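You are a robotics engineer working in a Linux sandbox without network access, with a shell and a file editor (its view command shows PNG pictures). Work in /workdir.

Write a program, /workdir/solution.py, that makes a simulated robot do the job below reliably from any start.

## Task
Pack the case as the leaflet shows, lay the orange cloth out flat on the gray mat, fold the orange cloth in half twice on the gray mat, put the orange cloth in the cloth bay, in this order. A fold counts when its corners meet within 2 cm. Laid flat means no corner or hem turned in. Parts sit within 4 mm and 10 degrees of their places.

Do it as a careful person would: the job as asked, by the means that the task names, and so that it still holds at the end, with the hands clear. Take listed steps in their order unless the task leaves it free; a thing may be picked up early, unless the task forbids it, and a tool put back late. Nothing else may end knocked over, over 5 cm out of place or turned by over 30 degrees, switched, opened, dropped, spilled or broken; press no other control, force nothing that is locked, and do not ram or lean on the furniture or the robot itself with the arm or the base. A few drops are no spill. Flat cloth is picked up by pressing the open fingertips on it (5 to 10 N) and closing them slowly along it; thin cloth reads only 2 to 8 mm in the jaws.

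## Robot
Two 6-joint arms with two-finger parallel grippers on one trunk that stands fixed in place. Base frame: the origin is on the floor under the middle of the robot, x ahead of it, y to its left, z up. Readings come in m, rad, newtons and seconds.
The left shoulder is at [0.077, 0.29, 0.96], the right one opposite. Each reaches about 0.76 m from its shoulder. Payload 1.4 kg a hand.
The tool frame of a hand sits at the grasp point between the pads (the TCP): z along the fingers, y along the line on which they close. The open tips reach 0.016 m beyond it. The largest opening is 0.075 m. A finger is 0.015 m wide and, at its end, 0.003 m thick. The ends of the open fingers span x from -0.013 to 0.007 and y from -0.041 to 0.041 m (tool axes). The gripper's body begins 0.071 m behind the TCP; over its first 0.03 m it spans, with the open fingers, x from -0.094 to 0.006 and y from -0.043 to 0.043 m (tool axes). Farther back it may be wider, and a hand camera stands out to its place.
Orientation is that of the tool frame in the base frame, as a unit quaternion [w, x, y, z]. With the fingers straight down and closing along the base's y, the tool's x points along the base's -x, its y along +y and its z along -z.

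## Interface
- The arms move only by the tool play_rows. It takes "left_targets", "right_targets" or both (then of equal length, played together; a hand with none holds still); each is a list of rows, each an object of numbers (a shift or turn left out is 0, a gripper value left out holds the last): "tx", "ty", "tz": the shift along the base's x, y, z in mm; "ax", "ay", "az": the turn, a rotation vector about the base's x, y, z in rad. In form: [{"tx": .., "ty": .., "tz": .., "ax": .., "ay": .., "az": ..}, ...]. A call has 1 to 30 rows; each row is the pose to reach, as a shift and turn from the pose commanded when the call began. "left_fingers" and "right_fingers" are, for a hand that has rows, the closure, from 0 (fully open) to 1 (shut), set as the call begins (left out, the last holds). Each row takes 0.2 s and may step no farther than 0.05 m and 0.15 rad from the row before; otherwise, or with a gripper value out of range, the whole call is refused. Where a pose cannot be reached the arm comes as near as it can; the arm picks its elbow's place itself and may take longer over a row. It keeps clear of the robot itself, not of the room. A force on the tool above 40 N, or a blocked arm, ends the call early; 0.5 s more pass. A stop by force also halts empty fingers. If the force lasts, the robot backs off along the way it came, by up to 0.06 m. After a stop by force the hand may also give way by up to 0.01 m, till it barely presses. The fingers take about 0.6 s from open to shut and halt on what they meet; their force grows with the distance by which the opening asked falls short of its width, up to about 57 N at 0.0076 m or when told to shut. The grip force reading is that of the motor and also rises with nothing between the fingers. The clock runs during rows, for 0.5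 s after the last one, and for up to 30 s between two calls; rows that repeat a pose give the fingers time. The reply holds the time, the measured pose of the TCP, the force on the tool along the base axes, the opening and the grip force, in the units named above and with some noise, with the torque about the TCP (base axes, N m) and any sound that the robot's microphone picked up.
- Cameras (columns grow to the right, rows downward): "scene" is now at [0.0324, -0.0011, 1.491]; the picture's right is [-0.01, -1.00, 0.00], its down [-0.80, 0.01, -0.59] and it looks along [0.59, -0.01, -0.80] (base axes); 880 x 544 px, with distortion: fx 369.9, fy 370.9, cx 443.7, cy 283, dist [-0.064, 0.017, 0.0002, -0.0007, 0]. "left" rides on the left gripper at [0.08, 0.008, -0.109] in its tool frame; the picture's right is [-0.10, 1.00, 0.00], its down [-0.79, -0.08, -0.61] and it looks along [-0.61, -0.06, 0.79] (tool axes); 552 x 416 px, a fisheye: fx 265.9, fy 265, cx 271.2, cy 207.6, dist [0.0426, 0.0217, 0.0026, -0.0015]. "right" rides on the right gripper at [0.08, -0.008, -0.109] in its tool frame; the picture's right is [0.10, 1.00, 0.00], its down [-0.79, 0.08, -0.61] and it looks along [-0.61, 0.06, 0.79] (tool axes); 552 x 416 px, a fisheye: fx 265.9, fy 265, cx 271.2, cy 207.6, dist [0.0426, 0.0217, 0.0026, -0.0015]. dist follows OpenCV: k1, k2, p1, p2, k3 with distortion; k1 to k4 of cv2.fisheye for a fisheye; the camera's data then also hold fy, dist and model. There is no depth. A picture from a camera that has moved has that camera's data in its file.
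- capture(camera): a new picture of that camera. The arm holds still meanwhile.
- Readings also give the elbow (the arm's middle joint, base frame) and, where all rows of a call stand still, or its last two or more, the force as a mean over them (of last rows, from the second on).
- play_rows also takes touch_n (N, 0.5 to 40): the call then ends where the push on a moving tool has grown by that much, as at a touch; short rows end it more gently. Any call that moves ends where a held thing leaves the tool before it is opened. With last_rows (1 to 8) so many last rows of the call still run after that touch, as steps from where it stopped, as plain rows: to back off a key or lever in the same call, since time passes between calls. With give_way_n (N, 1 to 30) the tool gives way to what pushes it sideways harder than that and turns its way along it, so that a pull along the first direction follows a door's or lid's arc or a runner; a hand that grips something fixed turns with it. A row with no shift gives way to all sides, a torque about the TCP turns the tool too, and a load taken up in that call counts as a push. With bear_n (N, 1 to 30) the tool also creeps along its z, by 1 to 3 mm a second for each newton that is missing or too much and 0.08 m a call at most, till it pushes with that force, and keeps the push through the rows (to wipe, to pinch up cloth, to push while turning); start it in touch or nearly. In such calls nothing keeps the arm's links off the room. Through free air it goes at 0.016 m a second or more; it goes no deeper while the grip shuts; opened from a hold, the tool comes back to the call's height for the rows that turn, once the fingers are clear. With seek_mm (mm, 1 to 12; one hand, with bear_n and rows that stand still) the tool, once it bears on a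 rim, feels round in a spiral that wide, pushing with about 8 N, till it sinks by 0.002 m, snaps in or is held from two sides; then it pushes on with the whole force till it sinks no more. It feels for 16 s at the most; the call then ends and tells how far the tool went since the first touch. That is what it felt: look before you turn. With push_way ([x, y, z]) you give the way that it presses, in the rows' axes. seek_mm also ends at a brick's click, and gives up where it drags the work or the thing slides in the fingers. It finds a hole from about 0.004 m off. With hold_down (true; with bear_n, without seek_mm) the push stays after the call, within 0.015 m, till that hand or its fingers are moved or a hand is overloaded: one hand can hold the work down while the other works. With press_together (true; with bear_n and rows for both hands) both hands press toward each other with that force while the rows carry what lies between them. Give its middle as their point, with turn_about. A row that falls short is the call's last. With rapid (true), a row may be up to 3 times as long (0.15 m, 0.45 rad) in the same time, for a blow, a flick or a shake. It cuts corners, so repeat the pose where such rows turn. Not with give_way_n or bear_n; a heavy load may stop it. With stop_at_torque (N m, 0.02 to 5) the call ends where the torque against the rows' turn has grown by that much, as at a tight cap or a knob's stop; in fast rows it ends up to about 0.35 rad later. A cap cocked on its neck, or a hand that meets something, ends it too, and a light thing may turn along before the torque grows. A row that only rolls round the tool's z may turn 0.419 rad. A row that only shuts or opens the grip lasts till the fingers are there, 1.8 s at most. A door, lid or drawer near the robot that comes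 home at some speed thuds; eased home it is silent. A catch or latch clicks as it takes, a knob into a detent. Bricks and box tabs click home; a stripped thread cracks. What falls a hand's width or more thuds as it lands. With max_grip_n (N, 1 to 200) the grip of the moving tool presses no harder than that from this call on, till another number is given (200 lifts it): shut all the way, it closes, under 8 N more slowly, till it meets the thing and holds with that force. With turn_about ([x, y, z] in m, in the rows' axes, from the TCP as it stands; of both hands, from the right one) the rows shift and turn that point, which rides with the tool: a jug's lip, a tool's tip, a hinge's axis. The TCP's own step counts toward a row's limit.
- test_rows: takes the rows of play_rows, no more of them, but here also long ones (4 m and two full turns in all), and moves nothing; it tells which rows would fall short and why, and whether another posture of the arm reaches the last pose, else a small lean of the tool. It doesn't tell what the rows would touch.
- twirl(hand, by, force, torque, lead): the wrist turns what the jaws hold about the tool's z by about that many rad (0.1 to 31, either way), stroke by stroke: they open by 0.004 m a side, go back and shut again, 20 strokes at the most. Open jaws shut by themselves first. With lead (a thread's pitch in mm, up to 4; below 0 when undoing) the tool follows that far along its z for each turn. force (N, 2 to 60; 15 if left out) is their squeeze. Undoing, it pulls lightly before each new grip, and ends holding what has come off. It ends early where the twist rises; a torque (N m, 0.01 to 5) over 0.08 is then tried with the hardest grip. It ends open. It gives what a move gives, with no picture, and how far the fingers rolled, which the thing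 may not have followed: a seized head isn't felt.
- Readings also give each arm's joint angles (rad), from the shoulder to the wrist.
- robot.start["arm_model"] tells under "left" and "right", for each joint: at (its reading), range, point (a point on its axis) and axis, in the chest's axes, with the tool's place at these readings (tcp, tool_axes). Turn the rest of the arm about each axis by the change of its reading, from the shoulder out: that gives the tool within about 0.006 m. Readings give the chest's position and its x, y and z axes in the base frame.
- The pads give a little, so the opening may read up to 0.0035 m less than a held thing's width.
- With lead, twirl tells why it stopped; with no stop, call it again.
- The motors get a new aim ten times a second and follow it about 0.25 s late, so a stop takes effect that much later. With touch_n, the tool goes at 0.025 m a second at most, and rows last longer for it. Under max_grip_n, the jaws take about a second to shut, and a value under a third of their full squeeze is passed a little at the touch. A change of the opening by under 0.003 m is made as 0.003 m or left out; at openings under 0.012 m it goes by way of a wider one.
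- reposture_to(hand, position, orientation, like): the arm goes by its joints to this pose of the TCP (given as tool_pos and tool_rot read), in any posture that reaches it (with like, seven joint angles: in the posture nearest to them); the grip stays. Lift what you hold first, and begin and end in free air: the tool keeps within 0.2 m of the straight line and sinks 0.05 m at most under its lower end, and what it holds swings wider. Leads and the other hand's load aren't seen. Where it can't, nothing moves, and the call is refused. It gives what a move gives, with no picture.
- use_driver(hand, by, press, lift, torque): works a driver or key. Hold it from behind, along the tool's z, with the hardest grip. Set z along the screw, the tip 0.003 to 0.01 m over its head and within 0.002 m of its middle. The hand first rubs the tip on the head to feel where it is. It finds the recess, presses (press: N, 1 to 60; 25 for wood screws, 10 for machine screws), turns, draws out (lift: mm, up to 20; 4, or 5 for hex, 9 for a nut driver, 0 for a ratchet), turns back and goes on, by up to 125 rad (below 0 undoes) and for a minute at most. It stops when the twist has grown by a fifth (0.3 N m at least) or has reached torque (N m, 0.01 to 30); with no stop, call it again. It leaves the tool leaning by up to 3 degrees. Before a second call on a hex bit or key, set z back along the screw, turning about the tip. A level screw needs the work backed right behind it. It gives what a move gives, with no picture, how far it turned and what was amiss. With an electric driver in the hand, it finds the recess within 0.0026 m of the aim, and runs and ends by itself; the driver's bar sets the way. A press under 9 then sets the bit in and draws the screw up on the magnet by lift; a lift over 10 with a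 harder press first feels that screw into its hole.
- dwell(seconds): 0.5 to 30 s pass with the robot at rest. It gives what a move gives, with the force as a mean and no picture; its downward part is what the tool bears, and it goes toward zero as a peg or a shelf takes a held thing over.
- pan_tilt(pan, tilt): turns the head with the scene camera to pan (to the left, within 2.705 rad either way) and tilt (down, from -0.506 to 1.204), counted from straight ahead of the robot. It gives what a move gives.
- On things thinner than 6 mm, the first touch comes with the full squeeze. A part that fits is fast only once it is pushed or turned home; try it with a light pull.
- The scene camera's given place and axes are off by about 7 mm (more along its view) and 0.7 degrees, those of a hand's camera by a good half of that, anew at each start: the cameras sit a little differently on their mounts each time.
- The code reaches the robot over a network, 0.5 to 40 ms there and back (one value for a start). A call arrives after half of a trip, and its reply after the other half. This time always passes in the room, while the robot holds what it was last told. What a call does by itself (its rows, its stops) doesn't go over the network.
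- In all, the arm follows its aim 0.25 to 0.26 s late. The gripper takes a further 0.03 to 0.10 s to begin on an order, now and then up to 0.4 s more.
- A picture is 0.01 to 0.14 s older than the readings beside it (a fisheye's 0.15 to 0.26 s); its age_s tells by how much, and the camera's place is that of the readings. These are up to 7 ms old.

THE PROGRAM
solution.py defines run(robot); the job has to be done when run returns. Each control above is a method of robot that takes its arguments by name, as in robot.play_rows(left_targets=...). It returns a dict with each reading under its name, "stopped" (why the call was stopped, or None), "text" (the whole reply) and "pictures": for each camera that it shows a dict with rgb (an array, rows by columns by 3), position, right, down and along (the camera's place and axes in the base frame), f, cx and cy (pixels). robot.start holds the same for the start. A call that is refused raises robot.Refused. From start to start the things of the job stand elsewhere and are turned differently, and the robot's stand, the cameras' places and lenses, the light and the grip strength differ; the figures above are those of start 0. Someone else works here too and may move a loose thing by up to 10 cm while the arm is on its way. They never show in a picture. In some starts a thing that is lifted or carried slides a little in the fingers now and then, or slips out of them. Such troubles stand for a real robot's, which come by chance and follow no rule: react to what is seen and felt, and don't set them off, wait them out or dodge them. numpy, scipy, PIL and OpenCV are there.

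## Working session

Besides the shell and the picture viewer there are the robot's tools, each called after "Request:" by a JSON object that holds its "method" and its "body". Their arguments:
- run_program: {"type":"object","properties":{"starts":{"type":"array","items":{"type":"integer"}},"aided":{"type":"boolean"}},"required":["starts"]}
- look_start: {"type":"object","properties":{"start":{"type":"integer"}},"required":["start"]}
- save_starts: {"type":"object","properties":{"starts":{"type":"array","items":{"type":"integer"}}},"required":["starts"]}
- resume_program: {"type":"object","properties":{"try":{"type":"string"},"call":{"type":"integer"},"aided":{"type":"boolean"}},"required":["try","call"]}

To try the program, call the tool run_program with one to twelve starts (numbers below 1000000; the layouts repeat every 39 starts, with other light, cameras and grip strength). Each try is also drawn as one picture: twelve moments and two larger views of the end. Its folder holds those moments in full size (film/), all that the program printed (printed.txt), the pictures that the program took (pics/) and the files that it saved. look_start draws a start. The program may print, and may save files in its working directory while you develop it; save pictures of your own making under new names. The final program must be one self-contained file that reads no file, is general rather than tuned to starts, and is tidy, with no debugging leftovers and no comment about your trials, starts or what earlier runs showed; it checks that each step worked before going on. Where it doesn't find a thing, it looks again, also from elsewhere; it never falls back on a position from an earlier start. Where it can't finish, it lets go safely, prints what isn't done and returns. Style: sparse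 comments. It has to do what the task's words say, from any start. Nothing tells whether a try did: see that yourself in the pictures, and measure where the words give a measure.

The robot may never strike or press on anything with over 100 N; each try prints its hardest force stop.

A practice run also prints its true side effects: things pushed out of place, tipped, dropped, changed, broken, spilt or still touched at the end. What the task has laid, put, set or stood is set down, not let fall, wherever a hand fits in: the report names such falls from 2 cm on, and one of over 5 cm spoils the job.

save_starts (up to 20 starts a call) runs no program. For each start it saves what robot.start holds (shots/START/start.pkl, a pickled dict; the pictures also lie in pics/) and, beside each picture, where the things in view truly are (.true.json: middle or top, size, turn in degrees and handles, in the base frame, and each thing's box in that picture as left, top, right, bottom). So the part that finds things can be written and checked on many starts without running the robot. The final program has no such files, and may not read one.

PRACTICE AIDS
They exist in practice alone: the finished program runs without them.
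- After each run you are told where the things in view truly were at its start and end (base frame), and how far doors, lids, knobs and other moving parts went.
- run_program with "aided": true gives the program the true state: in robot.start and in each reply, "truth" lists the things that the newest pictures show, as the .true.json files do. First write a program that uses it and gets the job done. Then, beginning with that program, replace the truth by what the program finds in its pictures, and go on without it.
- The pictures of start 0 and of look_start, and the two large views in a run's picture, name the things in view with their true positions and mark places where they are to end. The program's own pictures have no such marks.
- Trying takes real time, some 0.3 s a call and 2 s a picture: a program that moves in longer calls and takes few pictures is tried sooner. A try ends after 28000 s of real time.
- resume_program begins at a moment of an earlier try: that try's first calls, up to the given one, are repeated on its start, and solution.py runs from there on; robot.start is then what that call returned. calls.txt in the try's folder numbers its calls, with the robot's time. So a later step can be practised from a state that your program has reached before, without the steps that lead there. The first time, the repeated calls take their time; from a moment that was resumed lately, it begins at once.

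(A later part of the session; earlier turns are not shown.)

```bash
cd /workdir && cat rel.py; python3 rel.py 054 | cut -c1-200; cat seq.py | head -30; grep -n "DEV" src/k_spread.py src/l_fold.py | cut -c1-220
```

```text
# corners relative to the bottom one (LB), in stack order LT RT RB, from fold 2 on
import sys,re,glob,ast,numpy as np
for run in sys.argv[1:]:
  for d in sorted(glob.glob('runs/%s*'%run)):
    rows=[];order=None;out=''
    for l in open(d+'/log.txt'):
        m=re.match(r'\[(\d+) \d+s\] (.*?) ?TRUE open (\S+) top \S+ corners (.*)',l)
        if m:
            c=np.array(ast.literal_eval(m[4])); note=m[2].strip(); last=c
            if order is not None and np.linalg.norm(c[:,None]-c,axis=2).max()<200 and note!='trailed':
                r=c[order]-c[order[0]]; out+=' | %s %s [%d]'%(note[:3] or '-',' '.join('%d,%d,%d'%tuple(p) for p in r[1:]),np.linalg.norm(c[:,None]-c,axis=2).max())
        elif 'checkpoint flat' in l:
            k=np.argsort(last[:,0]); near=k[:2][np.argsort(last[k[:2],1])]; far=k[2:][np.argsort(last[k[2:],1])]; order=[far[1],near[1],near[0],far[0]]
        elif 'BADFOLD' in l: order=None; out+=' BAD'
        elif order is not None and '  shut' in l and 'f1' in seen: w=l.split(); out+=' {%.1f@%d}'%(float(w[-2])*1000,float(w[-1]))
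        elif order is not None and ' area' in l and l.strip().endswith(']') and out: out+=' L'+l.strip().split('[')[-1][:-1].replace('  ',' ')
        if 'checkpoint' in l: seen=l.split()[3]
    if out: print(d[5:],out)
054_start52  {2.1@55} | top 8,-2,1 5,-109,91 10,-115,97 [150] | arr 7,-1,1 1,-20,34 9,-22,33 [40] | arr 7,-1,1 1,-20,35 9,-21,34 [40] | - 3,-2,2 0,10,7 2,1,7 [13] L134 136 129 138 | - 3,-1,2 -1,10,5 1
054_start53  {2.2@57} | top 4,-1,1 12,-126,113 15,-124,104 [169] | arr 4,-1,2 3,-33,44 13,-40,42 [59] | arr 4,-2,1 2,-26,43 13,-33,41 [54] | arr 4,-2,1 4,-22,42 14,-29,41 [52] | - 3,-2,2 -2,11,3 0,-1,
054_start54  {2.4@52} | top 10,-1,0 7,-106,104 23,-130,98 [164] | arr 9,1,0 -1,-21,35 17,-45,37 [60] | arr 9,1,1 0,-18,37 17,-37,38 [55] | arr 9,0,1 -1,-15,37 17,-35,38 [54] | - 6,0,0 -6,11,3 -3,-4,9 
054_start55  {3.9@11} | top 9,-3,1 11,-114,108 14,-129,105 [166] | arr 9,-2,1 2,-21,24 7,-30,27 [40] | arr 9,-1,2 0,-6,26 6,-15,29 [33] | arr 9,-1,2 0,-3,26 6,-12,29 [31] | - 7,-1,2 -3,-3,0 -4,-10,1 [
054_start56  {2.2@54} | top 12,0,1 17,-114,118 25,-131,105 [169] | arr 12,1,1 3,-23,43 14,-37,41 [56] | arr 12,0,1 4,-12,43 15,-25,42 [51] | arr 12,0,1 4,-10,43 15,-23,42 [50] | - 9,0,2 -1,7,4 -2,-9,1
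054_start57  BAD L127 271 122 262 {2.3@55} | top -1,-4,0 -4,-126,96 -6,-121,92 [158] | arr -2,-2,0 3,-49,32 3,-49,28 [58] | arr -2,-1,1 3,-43,32 4,-43,28 [53] | arr -2,-1,1 4,-40,32 4,-41,28 [51] | - 
054_start58  {3.6@12} | top 3,-3,1 32,-117,107 5,-117,87 [161] | arr 0,-2,2 28,-20,32 1,-30,13 [46] | arr 0,-2,3 29,-7,35 0,-17,24 [45] | - 0,-2,1 30,7,5 -6,-8,7 [39] L133 119 138 119 | - -1,-2,1 31,7
054_start59  {3.4@14} | top 2,1,0 4,-117,109 -4,-114,104 [160] | arr 2,1,4 13,-37,40 4,-34,34 [56] | - 1,2,3 12,5,13 4,-3,12 [18] L137 131 141 126 | - 0,1,2 11,5,9 3,-4,8 [15] L138 132 141 128 | shu 0
054_start60  {7.2@18} L117 267 128 263 {3.2@5} | top 9,8,1 -2,-115,103 -9,-109,99 [160] | arr 10,9,1 5,-26,47 0,-26,40 [58] | arr 10,9,1 7,-24,46 2,-23,41 [55] | - 10,10,2 1,15,13 -3,9,9 [19] L139 136
054_start61  {3.1@10} | top 8,1,3 28,-135,120 30,-141,114 [183] | arr 9,1,3 23,-32,54 23,-41,51 [69] | - 4,1,2 4,11,3 3,7,5 [12] L136 135 128 134 | - 5,0,2 4,10,2 2,6,4 [10] L136 134 130 134 | shu 4,1
054_start62  {2.5@15} | top -4,-3,0 10,-139,102 6,-149,103 [181] | arr -4,-2,0 18,-50,38 15,-59,39 [72] | - -8,-3,-1 -5,-6,6 -6,-9,8 [13] L131 133 133 130 | - -10,-3,0 -7,-6,3 -7,-8,4 [11] L131 133 13
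import glob,re,sys
for run in sys.argv[1:]:
  for f in sorted(glob.glob('runs/%s*/log.txt'%run)):
    out=[];n=0
    for l in open(f):
        if '] area' in l:
            true=len(re.findall(r' [0-3]\(',l)); out.append('%d/%d'%(round(float(l.split()[3])*100),true))
        elif ' DO ' in l: out.append(l.split()[3][0].upper()+('over' if 'OVER' in l else '')); n+=1
        elif 'BRUSH' in l: out.append('b' if 'inf' not in l else '')
        elif 'SETBACK' in l and out: out.append('!')
        elif 'checkpoint flat' in l: out.append('FLAT')
        elif 'checkpoint f1' in l: out.append('f1')
        elif 'checkpoint f2' in l: out.append('f2')
        elif 'DONE' in l or 'END' in l: out.append('DONE')
    print(f[5:-8].replace('_start',':'),' '.join(out))
src/k_spread.py:70:                log('   stretch', wider, 'behind', behind, left.width, right.width)  # DEV
src/k_spread.py:79:        peek(hands, 'hanging')  # DEV
src/k_spread.py:87:        log('down', down.cost, [down.angles[a][[1, -1]].round(2).tolist() for a in down.arms] if np.isfinite(down.cost) else '')  # DEV
src/k_spread.py:90:        peek(hands, 'landed')  # DEV
src/k_spread.py:112:                log('DO fetch', fetch.cost)  # DEV
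src/k_spread.py:146:                log('BRUSH', (crease - self.hands.mat)[:2], way, stroke.cost if stroke else 'inf', stroke and len(stroke.helpers))  # DEV
src/k_spread.py:150:                    peek(self.hands, 'stroked', stroke.arms)  # DEV
src/k_spread.py:171:        log('   smoothing', [round(h.cost, 1) for h in options])  # DEV
src/k_spread.py:188:        log('gains', [int(g * 1000) for g, _ in options], (misses[:, :2] * 1000).astype(int).tolist())  # DEV
src/k_spread.py:232:        log('pairs', [(round(float(d), 1), outline.corners.index(a), outline.corners.index(b)) for d, a, b in pairs])  # DEV
src/k_spread.py:238:            log('  lift', lift.cost)  # DEV
src/k_spread.py:254:            log('DO', best[1].__name__, best[0], 'OVER' * over)  # DEV
src/l_fold.py:48:        true_cloth(self.rig, 'trailed' if reach > 0.04 else 'late')  # DEV
src/l_fold.py:55:        log('   misses', {a.name: (m[:2] * 1000).round().tolist() for a, m in misses.items()})  # DEV
src/l_fold.py:66:        peek(hands, 'hanging')  # DEV
src/l_fold.py:77:        peek(hands, 'arrived')  # DEV
src/l_fold.py:103:        log('   extent', np.round(ends, 4) * 1000)  # DEV
src/l_fold.py:117:        true_cloth(self.rig, 'top')  # DEV
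src/l_fold.py:122:            true_cloth(self.rig, 'arrived')  # DEV
src/l_fold.py:157:        peek(hands, 'arrived')  # DEV
src/l_fold.py:166:        true_cloth(self.rig, 'bay')  # DEV
src/l_fold.py:170:        log('in bay', outline.area / SIDE ** 2, own.min(0), own.max(0), sides_of(q) if (q := outline.quad()) else '')  # DEV
src/l_fold.py:172:        if FORCE_REDO and FORCE_REDO.pop(): return False  # DEV
src/l_fold.py:194:            checkpoint('f2', self.hands.rig)  # DEV
src/l_fold.py:195:            inspect(self.hands, quad)  # DEV
src/l_fold.py:199:            checkpoint('f1', self.hands.rig)  # DEV
src/l_fold.py:205:            log('BADFOLD', folds)  # DEV
src/l_fold.py:216:            checkpoint('flat', self.hands.rig)  # DEV
src/l_fold.py:227:            _now[0] - T0[0] > LIMIT and DEVSTOP()  # DEV
src/l_fold.py:233:                log('SETBACK', setback)  # DEV
```

```bash
cd /workdir && python3 tsheet.py v/a.png 4 420 0.16 055_start71:975,986,988,996 055_start74:546,557,559,567 055_start74:688,699,701,709 055_start75:551,562,564,572
```

```text
(no output)
```

View /workdir/v/a.png

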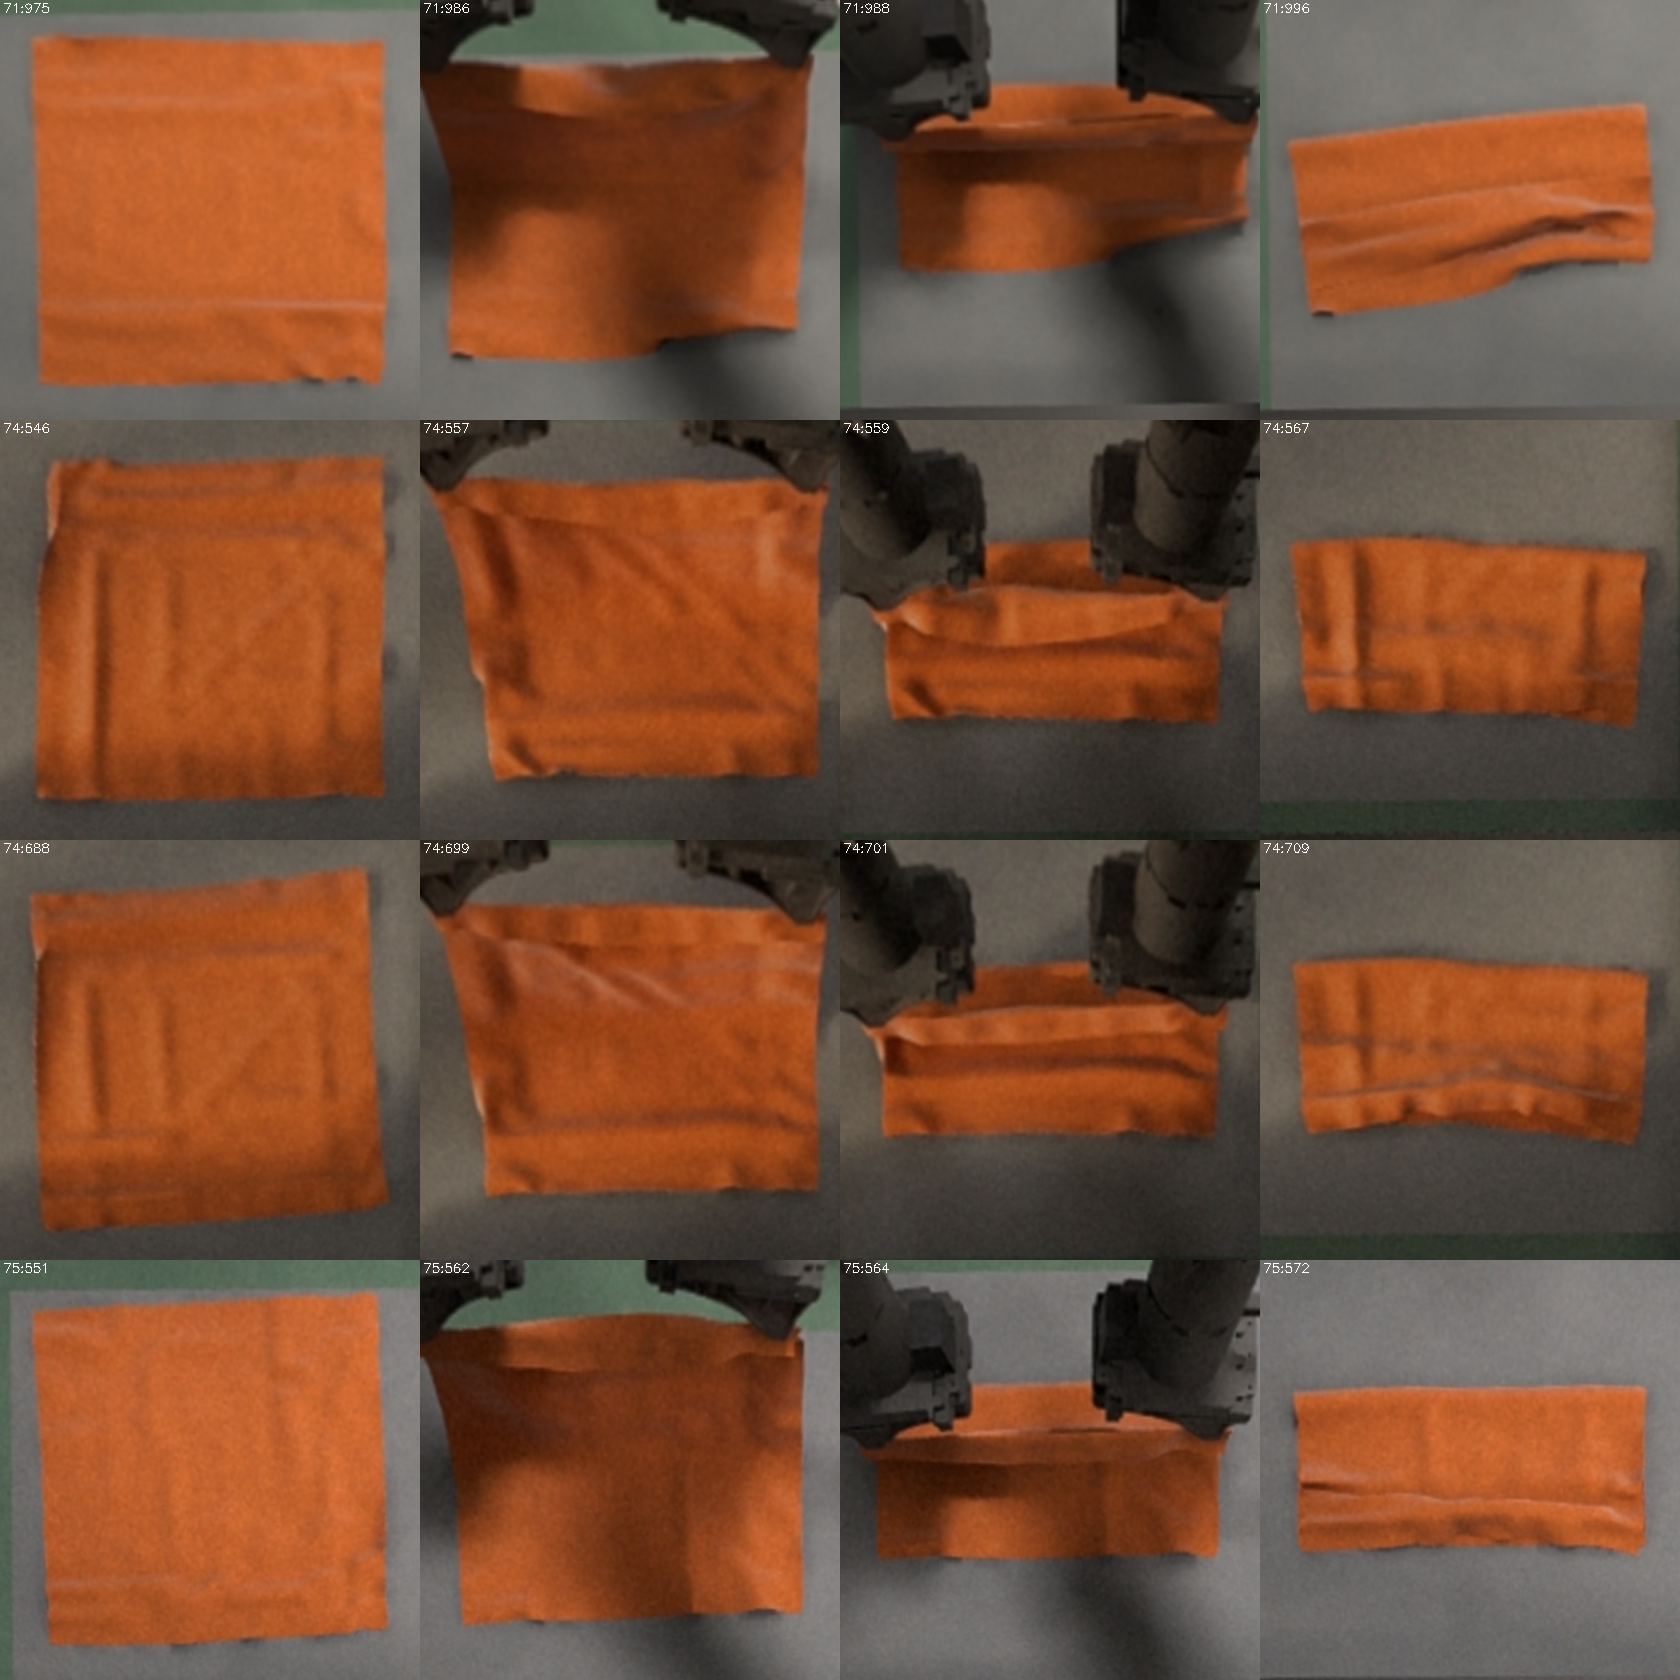

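```bash
cd /workdir && python3 rel.py 053 054 | python3 -c "
import sys,re
for l in sys.stdin:
    p=l.strip().split(' | '); name=p[0].split()[0]
    q=[x for x in p if x.startswith('- ') or x.startswith('bay')]
    print(name[:3]+name[9:],' | '.join(re.sub(r' \{.*','',x) for x in q[-3:]))
"; cat /tmp/acc.py | head -30
```

```text
0530 - 6,3,1 -4,3,0 0,0,9 [10] L136 136 114 132 BAD L120 271 129 264
0531 - 3,-1,1 5,1,2 2,-13,2 [14] L136 119 152 139 BAD L122 274 123 263 | - 2,2,3 4,6,4 19,5,8 [21] L137 131 132 132 | bay 1,1,4 4,2,4 10,-5,8 [13]
05311 - 23,-3,-2 7,-4,25 7,-8,31 [37] L140 133 128 128 | bay 13,0,8 7,-4,24 -1,-16,27 [31]
05319 - 6,-1,0 -4,7,0 1,2,3 [12] L136 143 120 135 | bay 4,0,1 2,4,3 4,-8,3 [12]
05325 - 4,-2,0 -20,12,3 -17,10,6 [27] L138 151 123 131 BAD L130 272 128 266 | - -3,3,3 -9,26,0 -2,28,5 [28] L138 148 122 143 BAD
05332 - 0,6,2 1,8,7 -4,-1,5 [10] L137 136 134 134 | bay 0,4,4 8,5,6 1,-4,4 [11]
05333 - 2,-4,1 0,16,1 0,12,7 [20] L138 142 114 134 BAD
05335 - 0,4,4 -8,-4,14 -6,-9,18 [21] L137 136 133 135 | bay -1,1,6 -6,-9,10 -7,-12,14 [19] | - -1,1,6 -6,-9,10 -7,-12,14 [19] L134 138 140 139 BAD
0534 - -1,2,0 5,16,8 5,3,24 [24] L140 135 118 138 | bay -2,-1,3 5,8,12 -4,-7,8 [17]
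0537 - 8,-1,1 -12,-9,7 2,-6,3 [22] L126 119 141 124 | bay 2,-1,2 -12,-4,7 -2,-11,4 [15]
0538 - 9,1,2 12,7,12 0,-2,10 [18] L141 134 133 127 | bay 8,0,3 14,5,9 8,-4,9 [17]
05452 - 3,-2,2 0,10,7 2,1,7 [13] L134 136 129 138 | - 3,-1,2 -1,10,5 1,1,5 [12] L133 136 127 138 | bay 2,-2,2 4,4,7 2,-10,5 [14]
05453 - 3,-2,2 -2,11,3 0,-1,3 [13] L136 136 128 139 | - 2,-1,2 -3,11,3 -1,-1,3 [13] L136 136 128 139 | bay 1,-1,2 3,6,6 -1,-10,3 [16]
05454 - 6,0,0 -6,11,3 -3,-4,9 [16] L133 138 123 140 | - 5,0,1 -7,10,2 -4,-3,3 [15] L132 137 125 141 | bay 3,-1,1 -3,2,7 -3,-15,6 [17]
05455 - 7,-1,2 -3,-3,0 -4,-10,1 [14] L137 124 136 130 | - 7,-2,2 -4,-4,0 -5,-11,0 [15] L136 124 138 130 | bay 6,-2,2 -4,-3,0 -7,-16,0 [19]
05456 - 9,0,2 -1,7,4 -2,-9,1 [16] L141 133 129 137 | - 9,0,2 -2,7,3 -4,-9,0 [16] L141 133 129 137 | bay 8,0,3 5,4,3 3,-11,1 [15]
05457 - -3,0,3 -4,-4,11 -3,-10,11 [15] L134 132 134 129 | - -3,1,2 -4,-3,7 -4,-9,8 [12] L134 132 135 129 | bay -3,0,3 -2,-6,8 -7,-13,7 [16]
05458 - 0,-2,1 30,7,5 -6,-8,7 [39] L133 119 138 119 | - -1,-2,1 31,7,3 -8,-8,1 [41] L133 119 141 119 | bay 0,0,1 37,-5,4 -6,-13,4 [43]
05459 - 1,2,3 12,5,13 4,-3,12 [18] L137 131 141 126 | - 0,1,2 11,5,9 3,-4,8 [15] L138 132 141 128 | bay -1,1,3 12,2,12 -4,-21,8 [28]
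05460 - 10,10,2 1,15,13 -3,9,9 [19] L139 136 126 139 | - 8,7,1 0,14,2 -4,6,1 [14] L138 137 132 137 | bay 3,5,3 -1,8,6 -3,-4,3 [12]
05461 - 4,1,2 4,11,3 3,7,5 [12] L136 135 128 134 | - 5,0,2 4,10,2 2,6,4 [10] L136 134 130 134 | bay 4,0,4 7,5,11 0,-8,11 [14]
05462 - -8,-3,-1 -5,-6,6 -6,-9,8 [13] L131 133 133 130 | - -10,-3,0 -7,-6,3 -7,-8,4 [11] L131 133 134 129 | bay -10,-1,1 -1,-5,3 -12,-24,-1 [26]
import glob,re,sys
r1=[];r2=[]
for f in sorted(glob.glob('runs/04[5-9]_start*/log.txt')+glob.glob('runs/05*_start*/log.txt')):
    L=open(f).read().split('\n'); state=0
    for i,l in enumerate(L):
        if 'checkpoint flat' in l: state=1
        elif 'checkpoint f1' in l: state=2
        elif 'checkpoint f2' in l or 'SETBACK' in l: state=0
        elif '] area' in l and state:
            m=L[i-1].split('MEET')[1].strip() if 'MEET' in L[i-1] else '-'
            sides=re.search(r'\[([\d ]+)\]\s*$',l)
            mx=float(m.strip('[]').split()[-1]) if m!='-' else 99
            (r1 if state==1 else r2).append((mx,f[5:-8],l.split()[3],sides and sides[1],'BAD' if 'BADF' in L[i+1] else '', m if state==1 else ''))
            state=0
for rs in (r1,r2):
    for r in sorted(rs): print(*r)
    print()
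```

```bash
cd /workdir && grep -n "BAY\|CASE_HALF =\|RIM_Z\|FOAM_Z =" src/a_geom.py src/b_edges.py | head -12; sed -n '/^class Rig/,$p' src/c_arm.py | grep -v '# DEV$' | sed -n 1,175p
```

```text
src/b_edges.py:181:TABLE_Z, BOARD_Z, BAY_Z, FOAM_Z, RIM_Z = 0.740, 0.749, 0.753, 0.7703, 0.7728
src/b_edges.py:182:MAT_HALF, BOARD_HALF, CASE_HALF = vec(0.18, 0.20), vec(0.16, 0.185), vec(0.1555, 0.1026)
src/b_edges.py:189:BAY, BAY_HALF = vec(0.063, 0.0), vec(0.088, 0.098)
src/b_edges.py:195:           box_edges((0.0, 0.0), CASE_HALF, RIM_Z, BRIGHTER, 0.009, -1)]),
src/b_edges.py:238:        sight = points + (view.eye - points) * ((RIM_Z - points[:, 2]) / (view.eye[2] - points[:, 2]))[:, None]
src/b_edges.py:265:        z = np.where(self.within("case", points, CASE_HALF), RIM_Z, z)
src/b_edges.py:268:        return np.where((np.abs(own - BAY) < BAY_HALF).all(-1), BAY_Z, z)
class Rig:
    """The robot, moved and seen in the frame of the workplace."""

    ROW_KEYS = ("tx", "ty", "tz", "ax", "ay", "az")

    def __init__(self, robot):
        self.robot = robot
        self.arms = {name: Arm(name, robot.start) for name in HANDS}
        self.left, self.right = self.arms["left"], self.arms["right"]
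        self.site, self.reply, self.scene_fix = None, robot.start, np.eye(4)

    def _take(self, reply):
        self.reply = reply
        for arm in self.arms.values():
            arm.take(reply)
        return reply

    def _rows(self, arm, poses):
        return [dict(zip(self.ROW_KEYS, map(float, gap(arm.command, T) * (1e3, 1e3, 1e3, 1, 1, 1)))) for T in poses]

    @staticmethod
    def _commands(arm, path, pace):
        """Poses to command for a path of joint angles, each joint led by what its friction holds it back."""
        poses, last, way = [], arm.command, arm.way
        for before, q in zip([arm.aimed] + path, path):
            way = np.clip(way + (q - before) / 0.0015, -1, 1)
            T = arm.chain.forward(q + arm.lag * way)[0]
            step = gap(last, T)
            last = nudged(last, step / max(1.0, norm(step[:3]) / 0.049 / pace, norm(step[3:]) / 0.148 / pace))
            poses.append(last)
        return poses, way

    def play(self, paths, opening=None, free=True, **options):
        """Plays paths of joint angles, {arm: [q, ...]}; returns why it stopped, or None."""
        count = max(len(path) for path in paths.values())
        for first in range(0, count, 30):
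            call, plans = dict(options), {}
            for arm, path in paths.items():
                path = (list(path) + [path[-1]] * count)[first:min(first + 30, count)]
                plans[arm] = (arm.command, path[-1], *self._commands(arm, path, 3 if options.get("rapid") else 1))
                call[arm.name + "_targets"] = self._rows(arm, plans[arm][2])
                width = opening.get(arm) if isinstance(opening, dict) else opening
                if width is not None:
                    call[arm.name + "_fingers"] = float(np.clip(1 - width / OPEN, 0, 1))
            reply = self._take(self.robot.play_rows(**call))
            short = re.search(r"(left|right) hand out of reach.*?row (\d+)(?:.*?short by ([\d.]+) m)?", reply["text"])
            for arm, (began, goal, poses, way) in plans.items():
                if reply["stopped"]:
                    arm.rest_at(arm.read)
                elif short:
                    before, aim = [began, *poses][min(int(short[2]), len(poses)) - 1:][:2]
                    lack = float(short[3] or 0) / (norm(gap(aim, before)[:3]) + 1e-6) * (short[1] == arm.name)
                    arm.rest_at(nudged(aim, min(lack, 1) * gap(aim, before)))
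                else:
                    arm.command, arm.aimed, arm.way = poses[-1], goal, way
                    if free:
                        self._trim(arm, goal)
            if reply["stopped"] or short:
                return reply["stopped"] or "the arm fell short"
        return None

    @staticmethod
    def _trim(arm, goal):
        """Puts a part of the last miss down to a commanded pose that is not where it was thought to be."""
        miss = gap(arm.chain.forward(goal)[0], arm.read)
        arm.command = nudged(arm.command, miss * (0.8 if norm(miss[:3]) > 0.006 else 0.25))

    @staticmethod
    def counts(marks, step):
        """Rows needed between the poses, each a step (or 3.5 times that in rad) long."""
        ways = [gap(a, b) for a, b in zip(marks, marks[1:])]
        return [int(np.ceil(max(norm(way[:3]) / step, norm(way[3:]) / min(3.5 * step + 0.02, 0.12), 1e-6)))
                for way in ways]

    def line(self, arm, poses, step=0.03, start=None, counts=None):
        """Joint angles along straight lines through the poses."""
        path, q = [], arm.aimed if start is None else start
        marks = [arm.true_at(q)] + list(poses)
        for now, T, count in zip(marks, poses, self.counts(marks, step) if counts is None else counts):
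            for k in range(count):
                q, margin = arm.joints_for(nudged(now, gap(now, T) * (k + 1) / count), q)
                if margin < -0.03:
                    raise Unfinished("a pose is out of the %s arm's reach" % arm.name)
                path.append(q)
        return path

    def lines(self, routes, step=0.03, rest=0):
        """Paths that take the arms through their poses, {arm: [T, ...]}, in step with each other."""
        counts = np.max([self.counts([arm.true_at(arm.aimed)] + poses, step) for arm, poses in routes.items()], 0)
        paths = {arm: self.line(arm, poses, counts=counts) for arm, poses in routes.items()}
        return {arm: path + path[-1:] * rest for arm, path in paths.items()}

    def swing(self, arm, T, step=0.04, start=None):
        """Joint angles along an easy arc to the pose."""
        q = arm.aimed if start is None else start
        goal, margin = arm.joints_for(T)
        if margin < -0.03:
            raise Unfinished("a pose is out of the %s arm's reach" % arm.name)
        marks = [arm.chain.forward(q + (goal - q) * s)[0] for s in np.linspace(0, 1, 7)]
        ways = np.array([gap(a, b) for a, b in zip(marks, marks[1:])])
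        cost = np.maximum(np.linalg.norm(ways[:, :3], axis=1) / step, np.linalg.norm(ways[:, 3:], axis=1) / (3 * step))
        count = int(np.ceil(6 * cost.max() + 1e-6))
        return [q + (goal - q) * s for s in np.r_[np.arange(1, count), count - 0.3, count] / count]

    def move(self, arm, poses, step=0.03, opening=None, rest=0, **options):
        path = self.line(arm, poses, step)
        return self.play({arm: path + path[-1:] * rest}, opening, **options)

    def go(self, goals, opening=None, step=0.04):
        return self.play({arm: (path := self.swing(arm, T, step)) + path[-1:] for arm, T in goals.items()}, opening)

    def hold(self, arms, opening=None, rows=1, **options):
        """Stands still, so that the fingers can act."""
        call = dict(options)
        for arm in arms:
            call[arm.name + "_targets"] = [{"tx": 0.0}] * rows
            if opening is not None:
                call[arm.name + "_fingers"] = float(np.clip(1 - opening / OPEN, 0, 1))
        return self._take(self.robot.play_rows(**call))

    def line_up(self, arm, T, tolerance, tries=4):
        """Comes down onto a pose by the same short way each time, aiming off by what it missed the time before."""
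        aim, aside = T, 0.002 * unit(np.cross(UP, T[:3, 3] - arm.base))
        for _ in range(tries):
            top = shifted(aim, aside + 0.007 * UP)
            stopped = self.move(arm, [top, top, shifted(aim, 0.004 * UP), aim], 0.02, rest=1, free=False)
            miss = gap(arm.T, T)
            if stopped or norm(miss[:3] * (1, 1, 0.4)) < tolerance:
                break
            aim = nudged(aim, miss * (0.85 if norm(miss[:3]) > 0.0025 else 0.4))
        return stopped

    def reachable(self, arm, path):
        """Whether the robot itself finds these joint angles in reach and clear of its own body."""
        picks = [path[i] for i in np.unique(np.linspace(0, len(path) - 1, 30).astype(int))]
        rows = self._rows(arm, [arm.chain.forward(q)[0] for q in picks])
        try:
            return "short" not in self.robot.test_rows(**{arm.name + "_targets": rows})["text"]
        except self.robot.Refused:
            return False

    def snapshot(self, arm):
        view = View(self.robot.capture(camera=arm.name)["pictures"][arm.name])
        arm.set_reading(view.told @ inverse(arm.told_mount), arm.q)
        view.q, view.heading, view.opening = arm.q, arm.heading, arm.width
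        return view

    def look(self, arm, covers=(), pressing=False):
        """A picture from the arm's camera. The fixtures in it refine what is known of the arm, unless a load bends it."""
        return self.register(arm, self.snapshot(arm), covers, pressing)

    def register(self, arm, view, covers=(), pressing=False):
        view.T = arm.T @ arm.mount
        arm.hide_fingers(view)
        open_view = view.blind
        for body in covers:
            view.cover(body)
        cov = 2 * arm.doubt() + (spread(0.003, 0.012) if pressing else spread(0.0007, 0.003))
        vague = np.sqrt(np.trace(cov[3:, 3:])) > 0.014
        fit = self.site.locate(view, arm.at, cov, search=vague)
        if not fit.good and not vague:
            fit = self.site.locate(view, arm.at, 9 * cov, search=True)
        if fit.good and not pressing:
            arm.learn(view.T @ inverse(arm.mount), fit.information / 2)
            view.T = arm.T @ arm.mount
        view.tool, view.blind, view.located = view.T @ inverse(arm.mount), open_view, fit.good
        return view

    def scene(self):
        view = View(self.robot.capture(camera="scene")["pictures"]["scene"])
        view.T = view.told @ self.scene_fix
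        if self.site is None:
            self.site = Site(view)
        else:
            pivot = apply(self.site.poses["case"], TABLE_Z * UP)
```

```bash
cd /workdir && cat sheet.py | head -20; ls runs/055_start72/pics/*.png | sed 's/.*\///;s/.png//' | tr '\n' ' ' | cut -c1-1500; echo; ls runs/055_start65/pics/*.png | sed 's/.*\///;s/.png//' | tr '\n' ' ' | cut -c1-700; sed -n '/^class Site/,$p' src/b_edges.py; sed -n '/def scene/,$p' src/c_arm.py
```

```text
import sys,cv2,glob,numpy as np
# sheet.py run out cols scale names...   (name: 033 or 033:x0,y0,x1,y1)
run,out,cols,size=sys.argv[1],sys.argv[2],int(sys.argv[3]),int(sys.argv[4])
ims=[]
for n in sys.argv[5:]:
    crop=None
    if ':' in n: n,c=n.split(':'); crop=list(map(int,c.split(',')))
    for f in sorted(glob.glob(f'{run}/pics/{n}*.png')):
        im=cv2.imread(f)
        if crop: im=im[crop[1]:crop[3],crop[0]:crop[2]]
        h=size*3//4; s=min(size/im.shape[1],h/im.shape[0]); im=cv2.resize(im,None,fx=s,fy=s,interpolation=cv2.INTER_AREA if s<1 else cv2.INTER_CUBIC)
        o=np.zeros((h,size,3),np.uint8); o[:im.shape[0],:im.shape[1]]=im[:h,:size]; cv2.putText(o,f.split('/')[-1][:-4],(3,14),0,.5,(0,255,255),1); ims.append(o)
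while len(ims)%cols: ims.append(ims[0]*0)
cv2.imwrite(out,np.vstack([np.hstack(ims[i:i+cols]) for i in range(0,len(ims),cols)]))
000_left 000_right 000_scene 005_scene 008_right 010_right 013_right 015_right 018_right 022_left 024_left 026_left 029_left 036_right 038_right 042_right 045_right 048_right 051_right 055_right 058_right 062_right 065_right 069_right 072_right 075_right 078_right 083_right 087_right 090_right 093_right 096_right 100_right 102_right 105_right 111_right 115_right 119_right 124_right 126_right 129_right 132_right 147_right 150_right 152_right 154_right 157_right 159_right 162_right 165_right 169_right 172_scene 177_right 179_right 181_right 183_right 186_right 188_right 190_right 193_right 196_right 199_right 203_scene 208_right 210_right 212_right 214_right 216_right 219_right 221_right 223_right 226_right 230_right 233_scene 237_right 240_right 242_right 244_right 246_right 248_right 251_right 254_right 257_right 260_scene 264_right 266_right 269_right 271_right 273_right 275_right 277_right 281_right 284_right 287_scene 291_right 293_right 295_right 298_right 300_right 302_right 304_right 306_right 309_right 313_right 316_scene 320_right 322_right 324_right 327_right 329_right 331_right 333_right 335_right 338_right 342_right 345_scene 349_right 351_right 353_right 355_right 357_right 360_right 362_right 364_right 367_right 370_right 373_scene 377_right 379_right 381_right 383_right 385_right 388_right 390_right 393_right 396_right 399_scene 403_right 405_right 407_right 409_right 411_right 413_right 416_right 418_right 421_right 424_right 427_scene 431_right 433_right 

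000_left 000_right 000_scene 005_scene 008_right 010_right 013_right 015_right 018_right 022_left 024_left 026_left 029_left 036_right 039_right 046_right 049_right 055_right 061_right 063_right 070_right 073_right 078_right 082_right 085_right 088_right 091_right 096_right 099_right 105_right 108_right 110_right 114_right 116_right 121_right 127_right 129_right 133_right 135_right 137_right 141_right 144_right 148_right 153_right 155_right 159_right 167_right 170_right 172_right 174_right 181_right 183_right 186_right 190_right 195_right 201_right 203_right 205_right 207_right 210_right 214_right 218_right 220_right 223_right 226_right 231_right 235_right 238_right 243_right 247_right 249_r
class Site:
    """Where the case, its board and the mat are. Everything else is measured against them."""

    def __init__(self, view):
        self.poses = {name: find_flat(view, edges) for name, edges in FIXTURES.items()}
        for reaches in ((6, 4, 3), (3, 2), (2,)):
            shares = self.adjust([view], reaches)
        self.found = min(shares.values()) > 0.2

    def adjust(self, views, reaches=(3, 2), doubt=spread(0.012, 0.015)):
        """Fits the fixtures' places and the views' poses to one another; returns how well each fixture shows."""
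        pivot = pose(apply(self.poses["case"], TABLE_Z * UP))
        size, cov, flat = 3 * len(self.poses), spread(0.01, 0.03), np.eye(6)[:, [0, 1, 5]]
        H = np.diag(np.r_[np.tile([1e4, 1e4, 1e3], len(self.poses)), np.tile(1 / np.diag(doubt), len(views))])
        g, shares = np.zeros(len(H)), dict.fromkeys(self.poses, 0.0)
        for (b, name), (v, view) in itertools.product(enumerate(self.poses), enumerate(views)):
            edges = placed(self.own_edges(name, view), inverse(pivot) @ self.poses[name])
            fit = Fit([view], lambda T, _: placed(edges, T), pivot, cov, reaches)
            if fit.matched > 12:
                A = np.zeros((6, len(H)))
                A[:, 3 * b:3 * b + 3], A[:, size + 6 * v:size + 6 * v + 6] = flat, -np.eye(6)
                H += A.T @ fit.information @ A
                g += A.T @ np.linalg.solve(fit.cov, gap(pivot, fit.T))
                shares[name] = max(shares[name], fit.share)
        steps = np.linalg.solve(H, g)
        for b, name in enumerate(self.poses):
            self.poses[name] = nudged(pivot, flat @ steps[3 * b:3 * b + 3]) @ inverse(pivot) @ self.poses[name]
        for view, step in zip(views, steps[size:].reshape(-1, 6)):
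            view.T = nudged(pivot, step) @ inverse(pivot) @ view.T
        return shares

    def own_edges(self, name, view):
        edges = FIXTURES[name]
        if name == "case":
            return edges
        points = apply(self.poses[name], edges[:, :3])
        sight = points + (view.eye - points) * ((RIM_Z - points[:, 2]) / (view.eye[2] - points[:, 2]))[:, None]
        return edges[~self.within("case", points, CASE_HALF + 0.006) & ~self.within("case", sight, CASE_HALF + 0.003)]

    def within(self, name, points, half):
        return (np.abs(apply(inverse(self.poses[name]), points)[..., :2]) < half).all(-1)

    def on_table(self, points, margin=0.0):
        own = apply(inverse(self.poses["mat"]), points)[..., :2]
        return (np.abs(own - TABLE) < TABLE_HALF - margin).all(-1)

    def locate(self, view, pivot, cov, reaches=(4, 3, 2), search=False):
        """Moves the view's camera to where the fixtures' edges say it is; cov is its doubt about the pivot."""
        T = pose(pivot)
        edges = np.vstack([placed(self.own_edges(name, view), inverse(T) @ P) for name, P in self.poses.items()])

        def edges_of(moved, _):
            return placed(edges, moved)

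        fit = Fit([view], edges_of, search_pose([view], edges_of, T, cov) if search else T, cov, reaches, T)
        fit.good = fit.matched > 30 and fit.share > 0.25
        if fit.good:
            view.T = T @ inverse(fit.T) @ view.T
        return fit

    def floor(self, points):
        """Height of what lies under these points."""
        z = np.where(self.within("board", points, BOARD_HALF), BOARD_Z, TABLE_Z)
        z = np.where(self.within("case", points, CASE_HALF), RIM_Z, z)
        own = apply(inverse(self.poses["case"]), points)[..., :2]
        z = np.where((np.abs(own - FOAM) < FOAM_HALF).all(-1), FOAM_Z, z)
        return np.where((np.abs(own - BAY) < BAY_HALF).all(-1), BAY_Z, z)
    def scene(self):
        view = View(self.robot.capture(camera="scene")["pictures"]["scene"])
        view.T = view.told @ self.scene_fix
        if self.site is None:
            self.site = Site(view)
        else:
            pivot = apply(self.site.poses["case"], TABLE_Z * UP)
            if self.site.locate(view, pivot, spread(0.003, 0.004)).share < 0.5:
                self.site.locate(view, pivot, spread(0.008, 0.012), search=True)
        self.scene_fix = inverse(view.told) @ view.T
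        return view

    def face(self, point):
        """Turns the head to a point."""
        way = point - View(self.robot.start["pictures"]["scene"]).eye
        tilt = np.arctan2(-way[2], np.hypot(way[0], way[1]))
        self._take(self.robot.pan_tilt(pan=float(np.arctan2(way[1], way[0])), tilt=float(min(tilt, 1.2))))

    def park(self, arms, opening=None):
        """Swings the arms out to the sides, out of the scene camera's way."""
        self.go({arm: pose(arm.base * (1, 1, 0) + (0.05, 0.27 * arm.side, 0.96), facing_down(1.4 * arm.side))
                 for arm in arms}, opening)

    def hover(self, arm, point, yaw=0.0, lean=0.0):
        """The most upright pose in reach at a point; yaw and lean count from the arm's own direction."""
        bearing = np.arctan2(*(point - arm.base)[1::-1])
        for extra in np.arange(0.0, 1.0, 0.1):
            T = pose(point, rot_z(bearing) @ rot([0, -lean - extra, 0]) @ facing_down(yaw))
            if arm.ease(T) > 0.06:
                break
        return T

    def calibrate(self):
        """Finds the fixtures, then learns each arm's errors from pictures of them. Returns all the views."""
        self.go({arm: shifted(arm.T, (0, 0, max(0.0, 0.97 - arm.at[2]))) for arm in self.arms.values()}, OPEN)
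        self.park(self.arms.values())
        for point in ((0.36, -0.14), (0.4, 0.0), (0.33, -0.25), (0.3, -0.1)):
            self.face(vec(*point, TABLE_Z))
            self.site = None
            overview = self.scene()
            if self.site.found:
                break
        else:
            raise Unfinished("the case and the mat were not found")
        case, mat = self.site.poses["case"], self.site.poses["mat"]
        tours = {
            self.right: [(case, (-0.03, -0.03, 0.93), 0.0, 0.075), (case, (-0.05, 0.02, 0.88), 0.9, 0.05),
                         (case, (0.06, -0.21, 0.95), 0.5, 0.075), (case, (-0.02, -0.25, 0.95), -0.9, 0.04),
                         (case, (-0.04, -0.26, 0.96), 1.2, 0.075)],
            self.left: [(mat, (-0.03, -0.17, 0.95), -0.5, 0.075), (mat, (-0.02, -0.1, 0.9), 0.3, 0.04),
                        (mat, (0.02, 0.0, 0.96), 0.0, 0.06), (mat, (-0.04, 0.1, 0.92), -1.0, 0.075)]}
        views = {}
        for arm, tour in tours.items():
            views[arm] = []
            for frame, point, yaw, opening in tour:
                self.go({arm: self.hover(arm, apply(frame, point), yaw)}, opening)
                views[arm].append(self.snapshot(arm))
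            self.park([arm], OPEN)
        for arm in tours:
            if not arm.fit_mount(views[arm]):
                raise Unfinished("the %s hand's fingers were not made out" % arm.name)
        for final in (False, True):
            for arm in tours:
                arm.forget()
                for view in views[arm]:
                    arm.recall(view)
                    self.register(arm, view)
                arm.take(self.reply)
            located = [overview] + [view for arm in tours for view in views[arm] if view.located]
            for _ in range(0 if final else 3):
                self.site.adjust(located)
        self.scene_fix = inverse(overview.told) @ overview.T
        if any(sum(view.located for view in views[arm]) < 2 for arm in tours):
            raise Unfinished("the hands' cameras did not find the case and the mat")
        return [overview] + views[self.right]
```

```bash
cd /workdir && python3 sheet.py runs/055_start72 v/a.png 4 440 124_ 126_ 129_ 132_ 147_ 150_ 152_ 154_ 177_ 179_ 181_ 183_ 208_ 210_ 212_ 214_ && python3 sheet.py runs/055_start65 v/b.png 4 440 105_ 108_ 110_ 114_ 116_ 121_ 127_ 129_ 133_ 135_ 137_ 141_ 144_ 148_ 153_ 155_ 159_ 167_ 170_ 172_ 174_ 181_ 183_ 186_
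```

```text
(no output)
```

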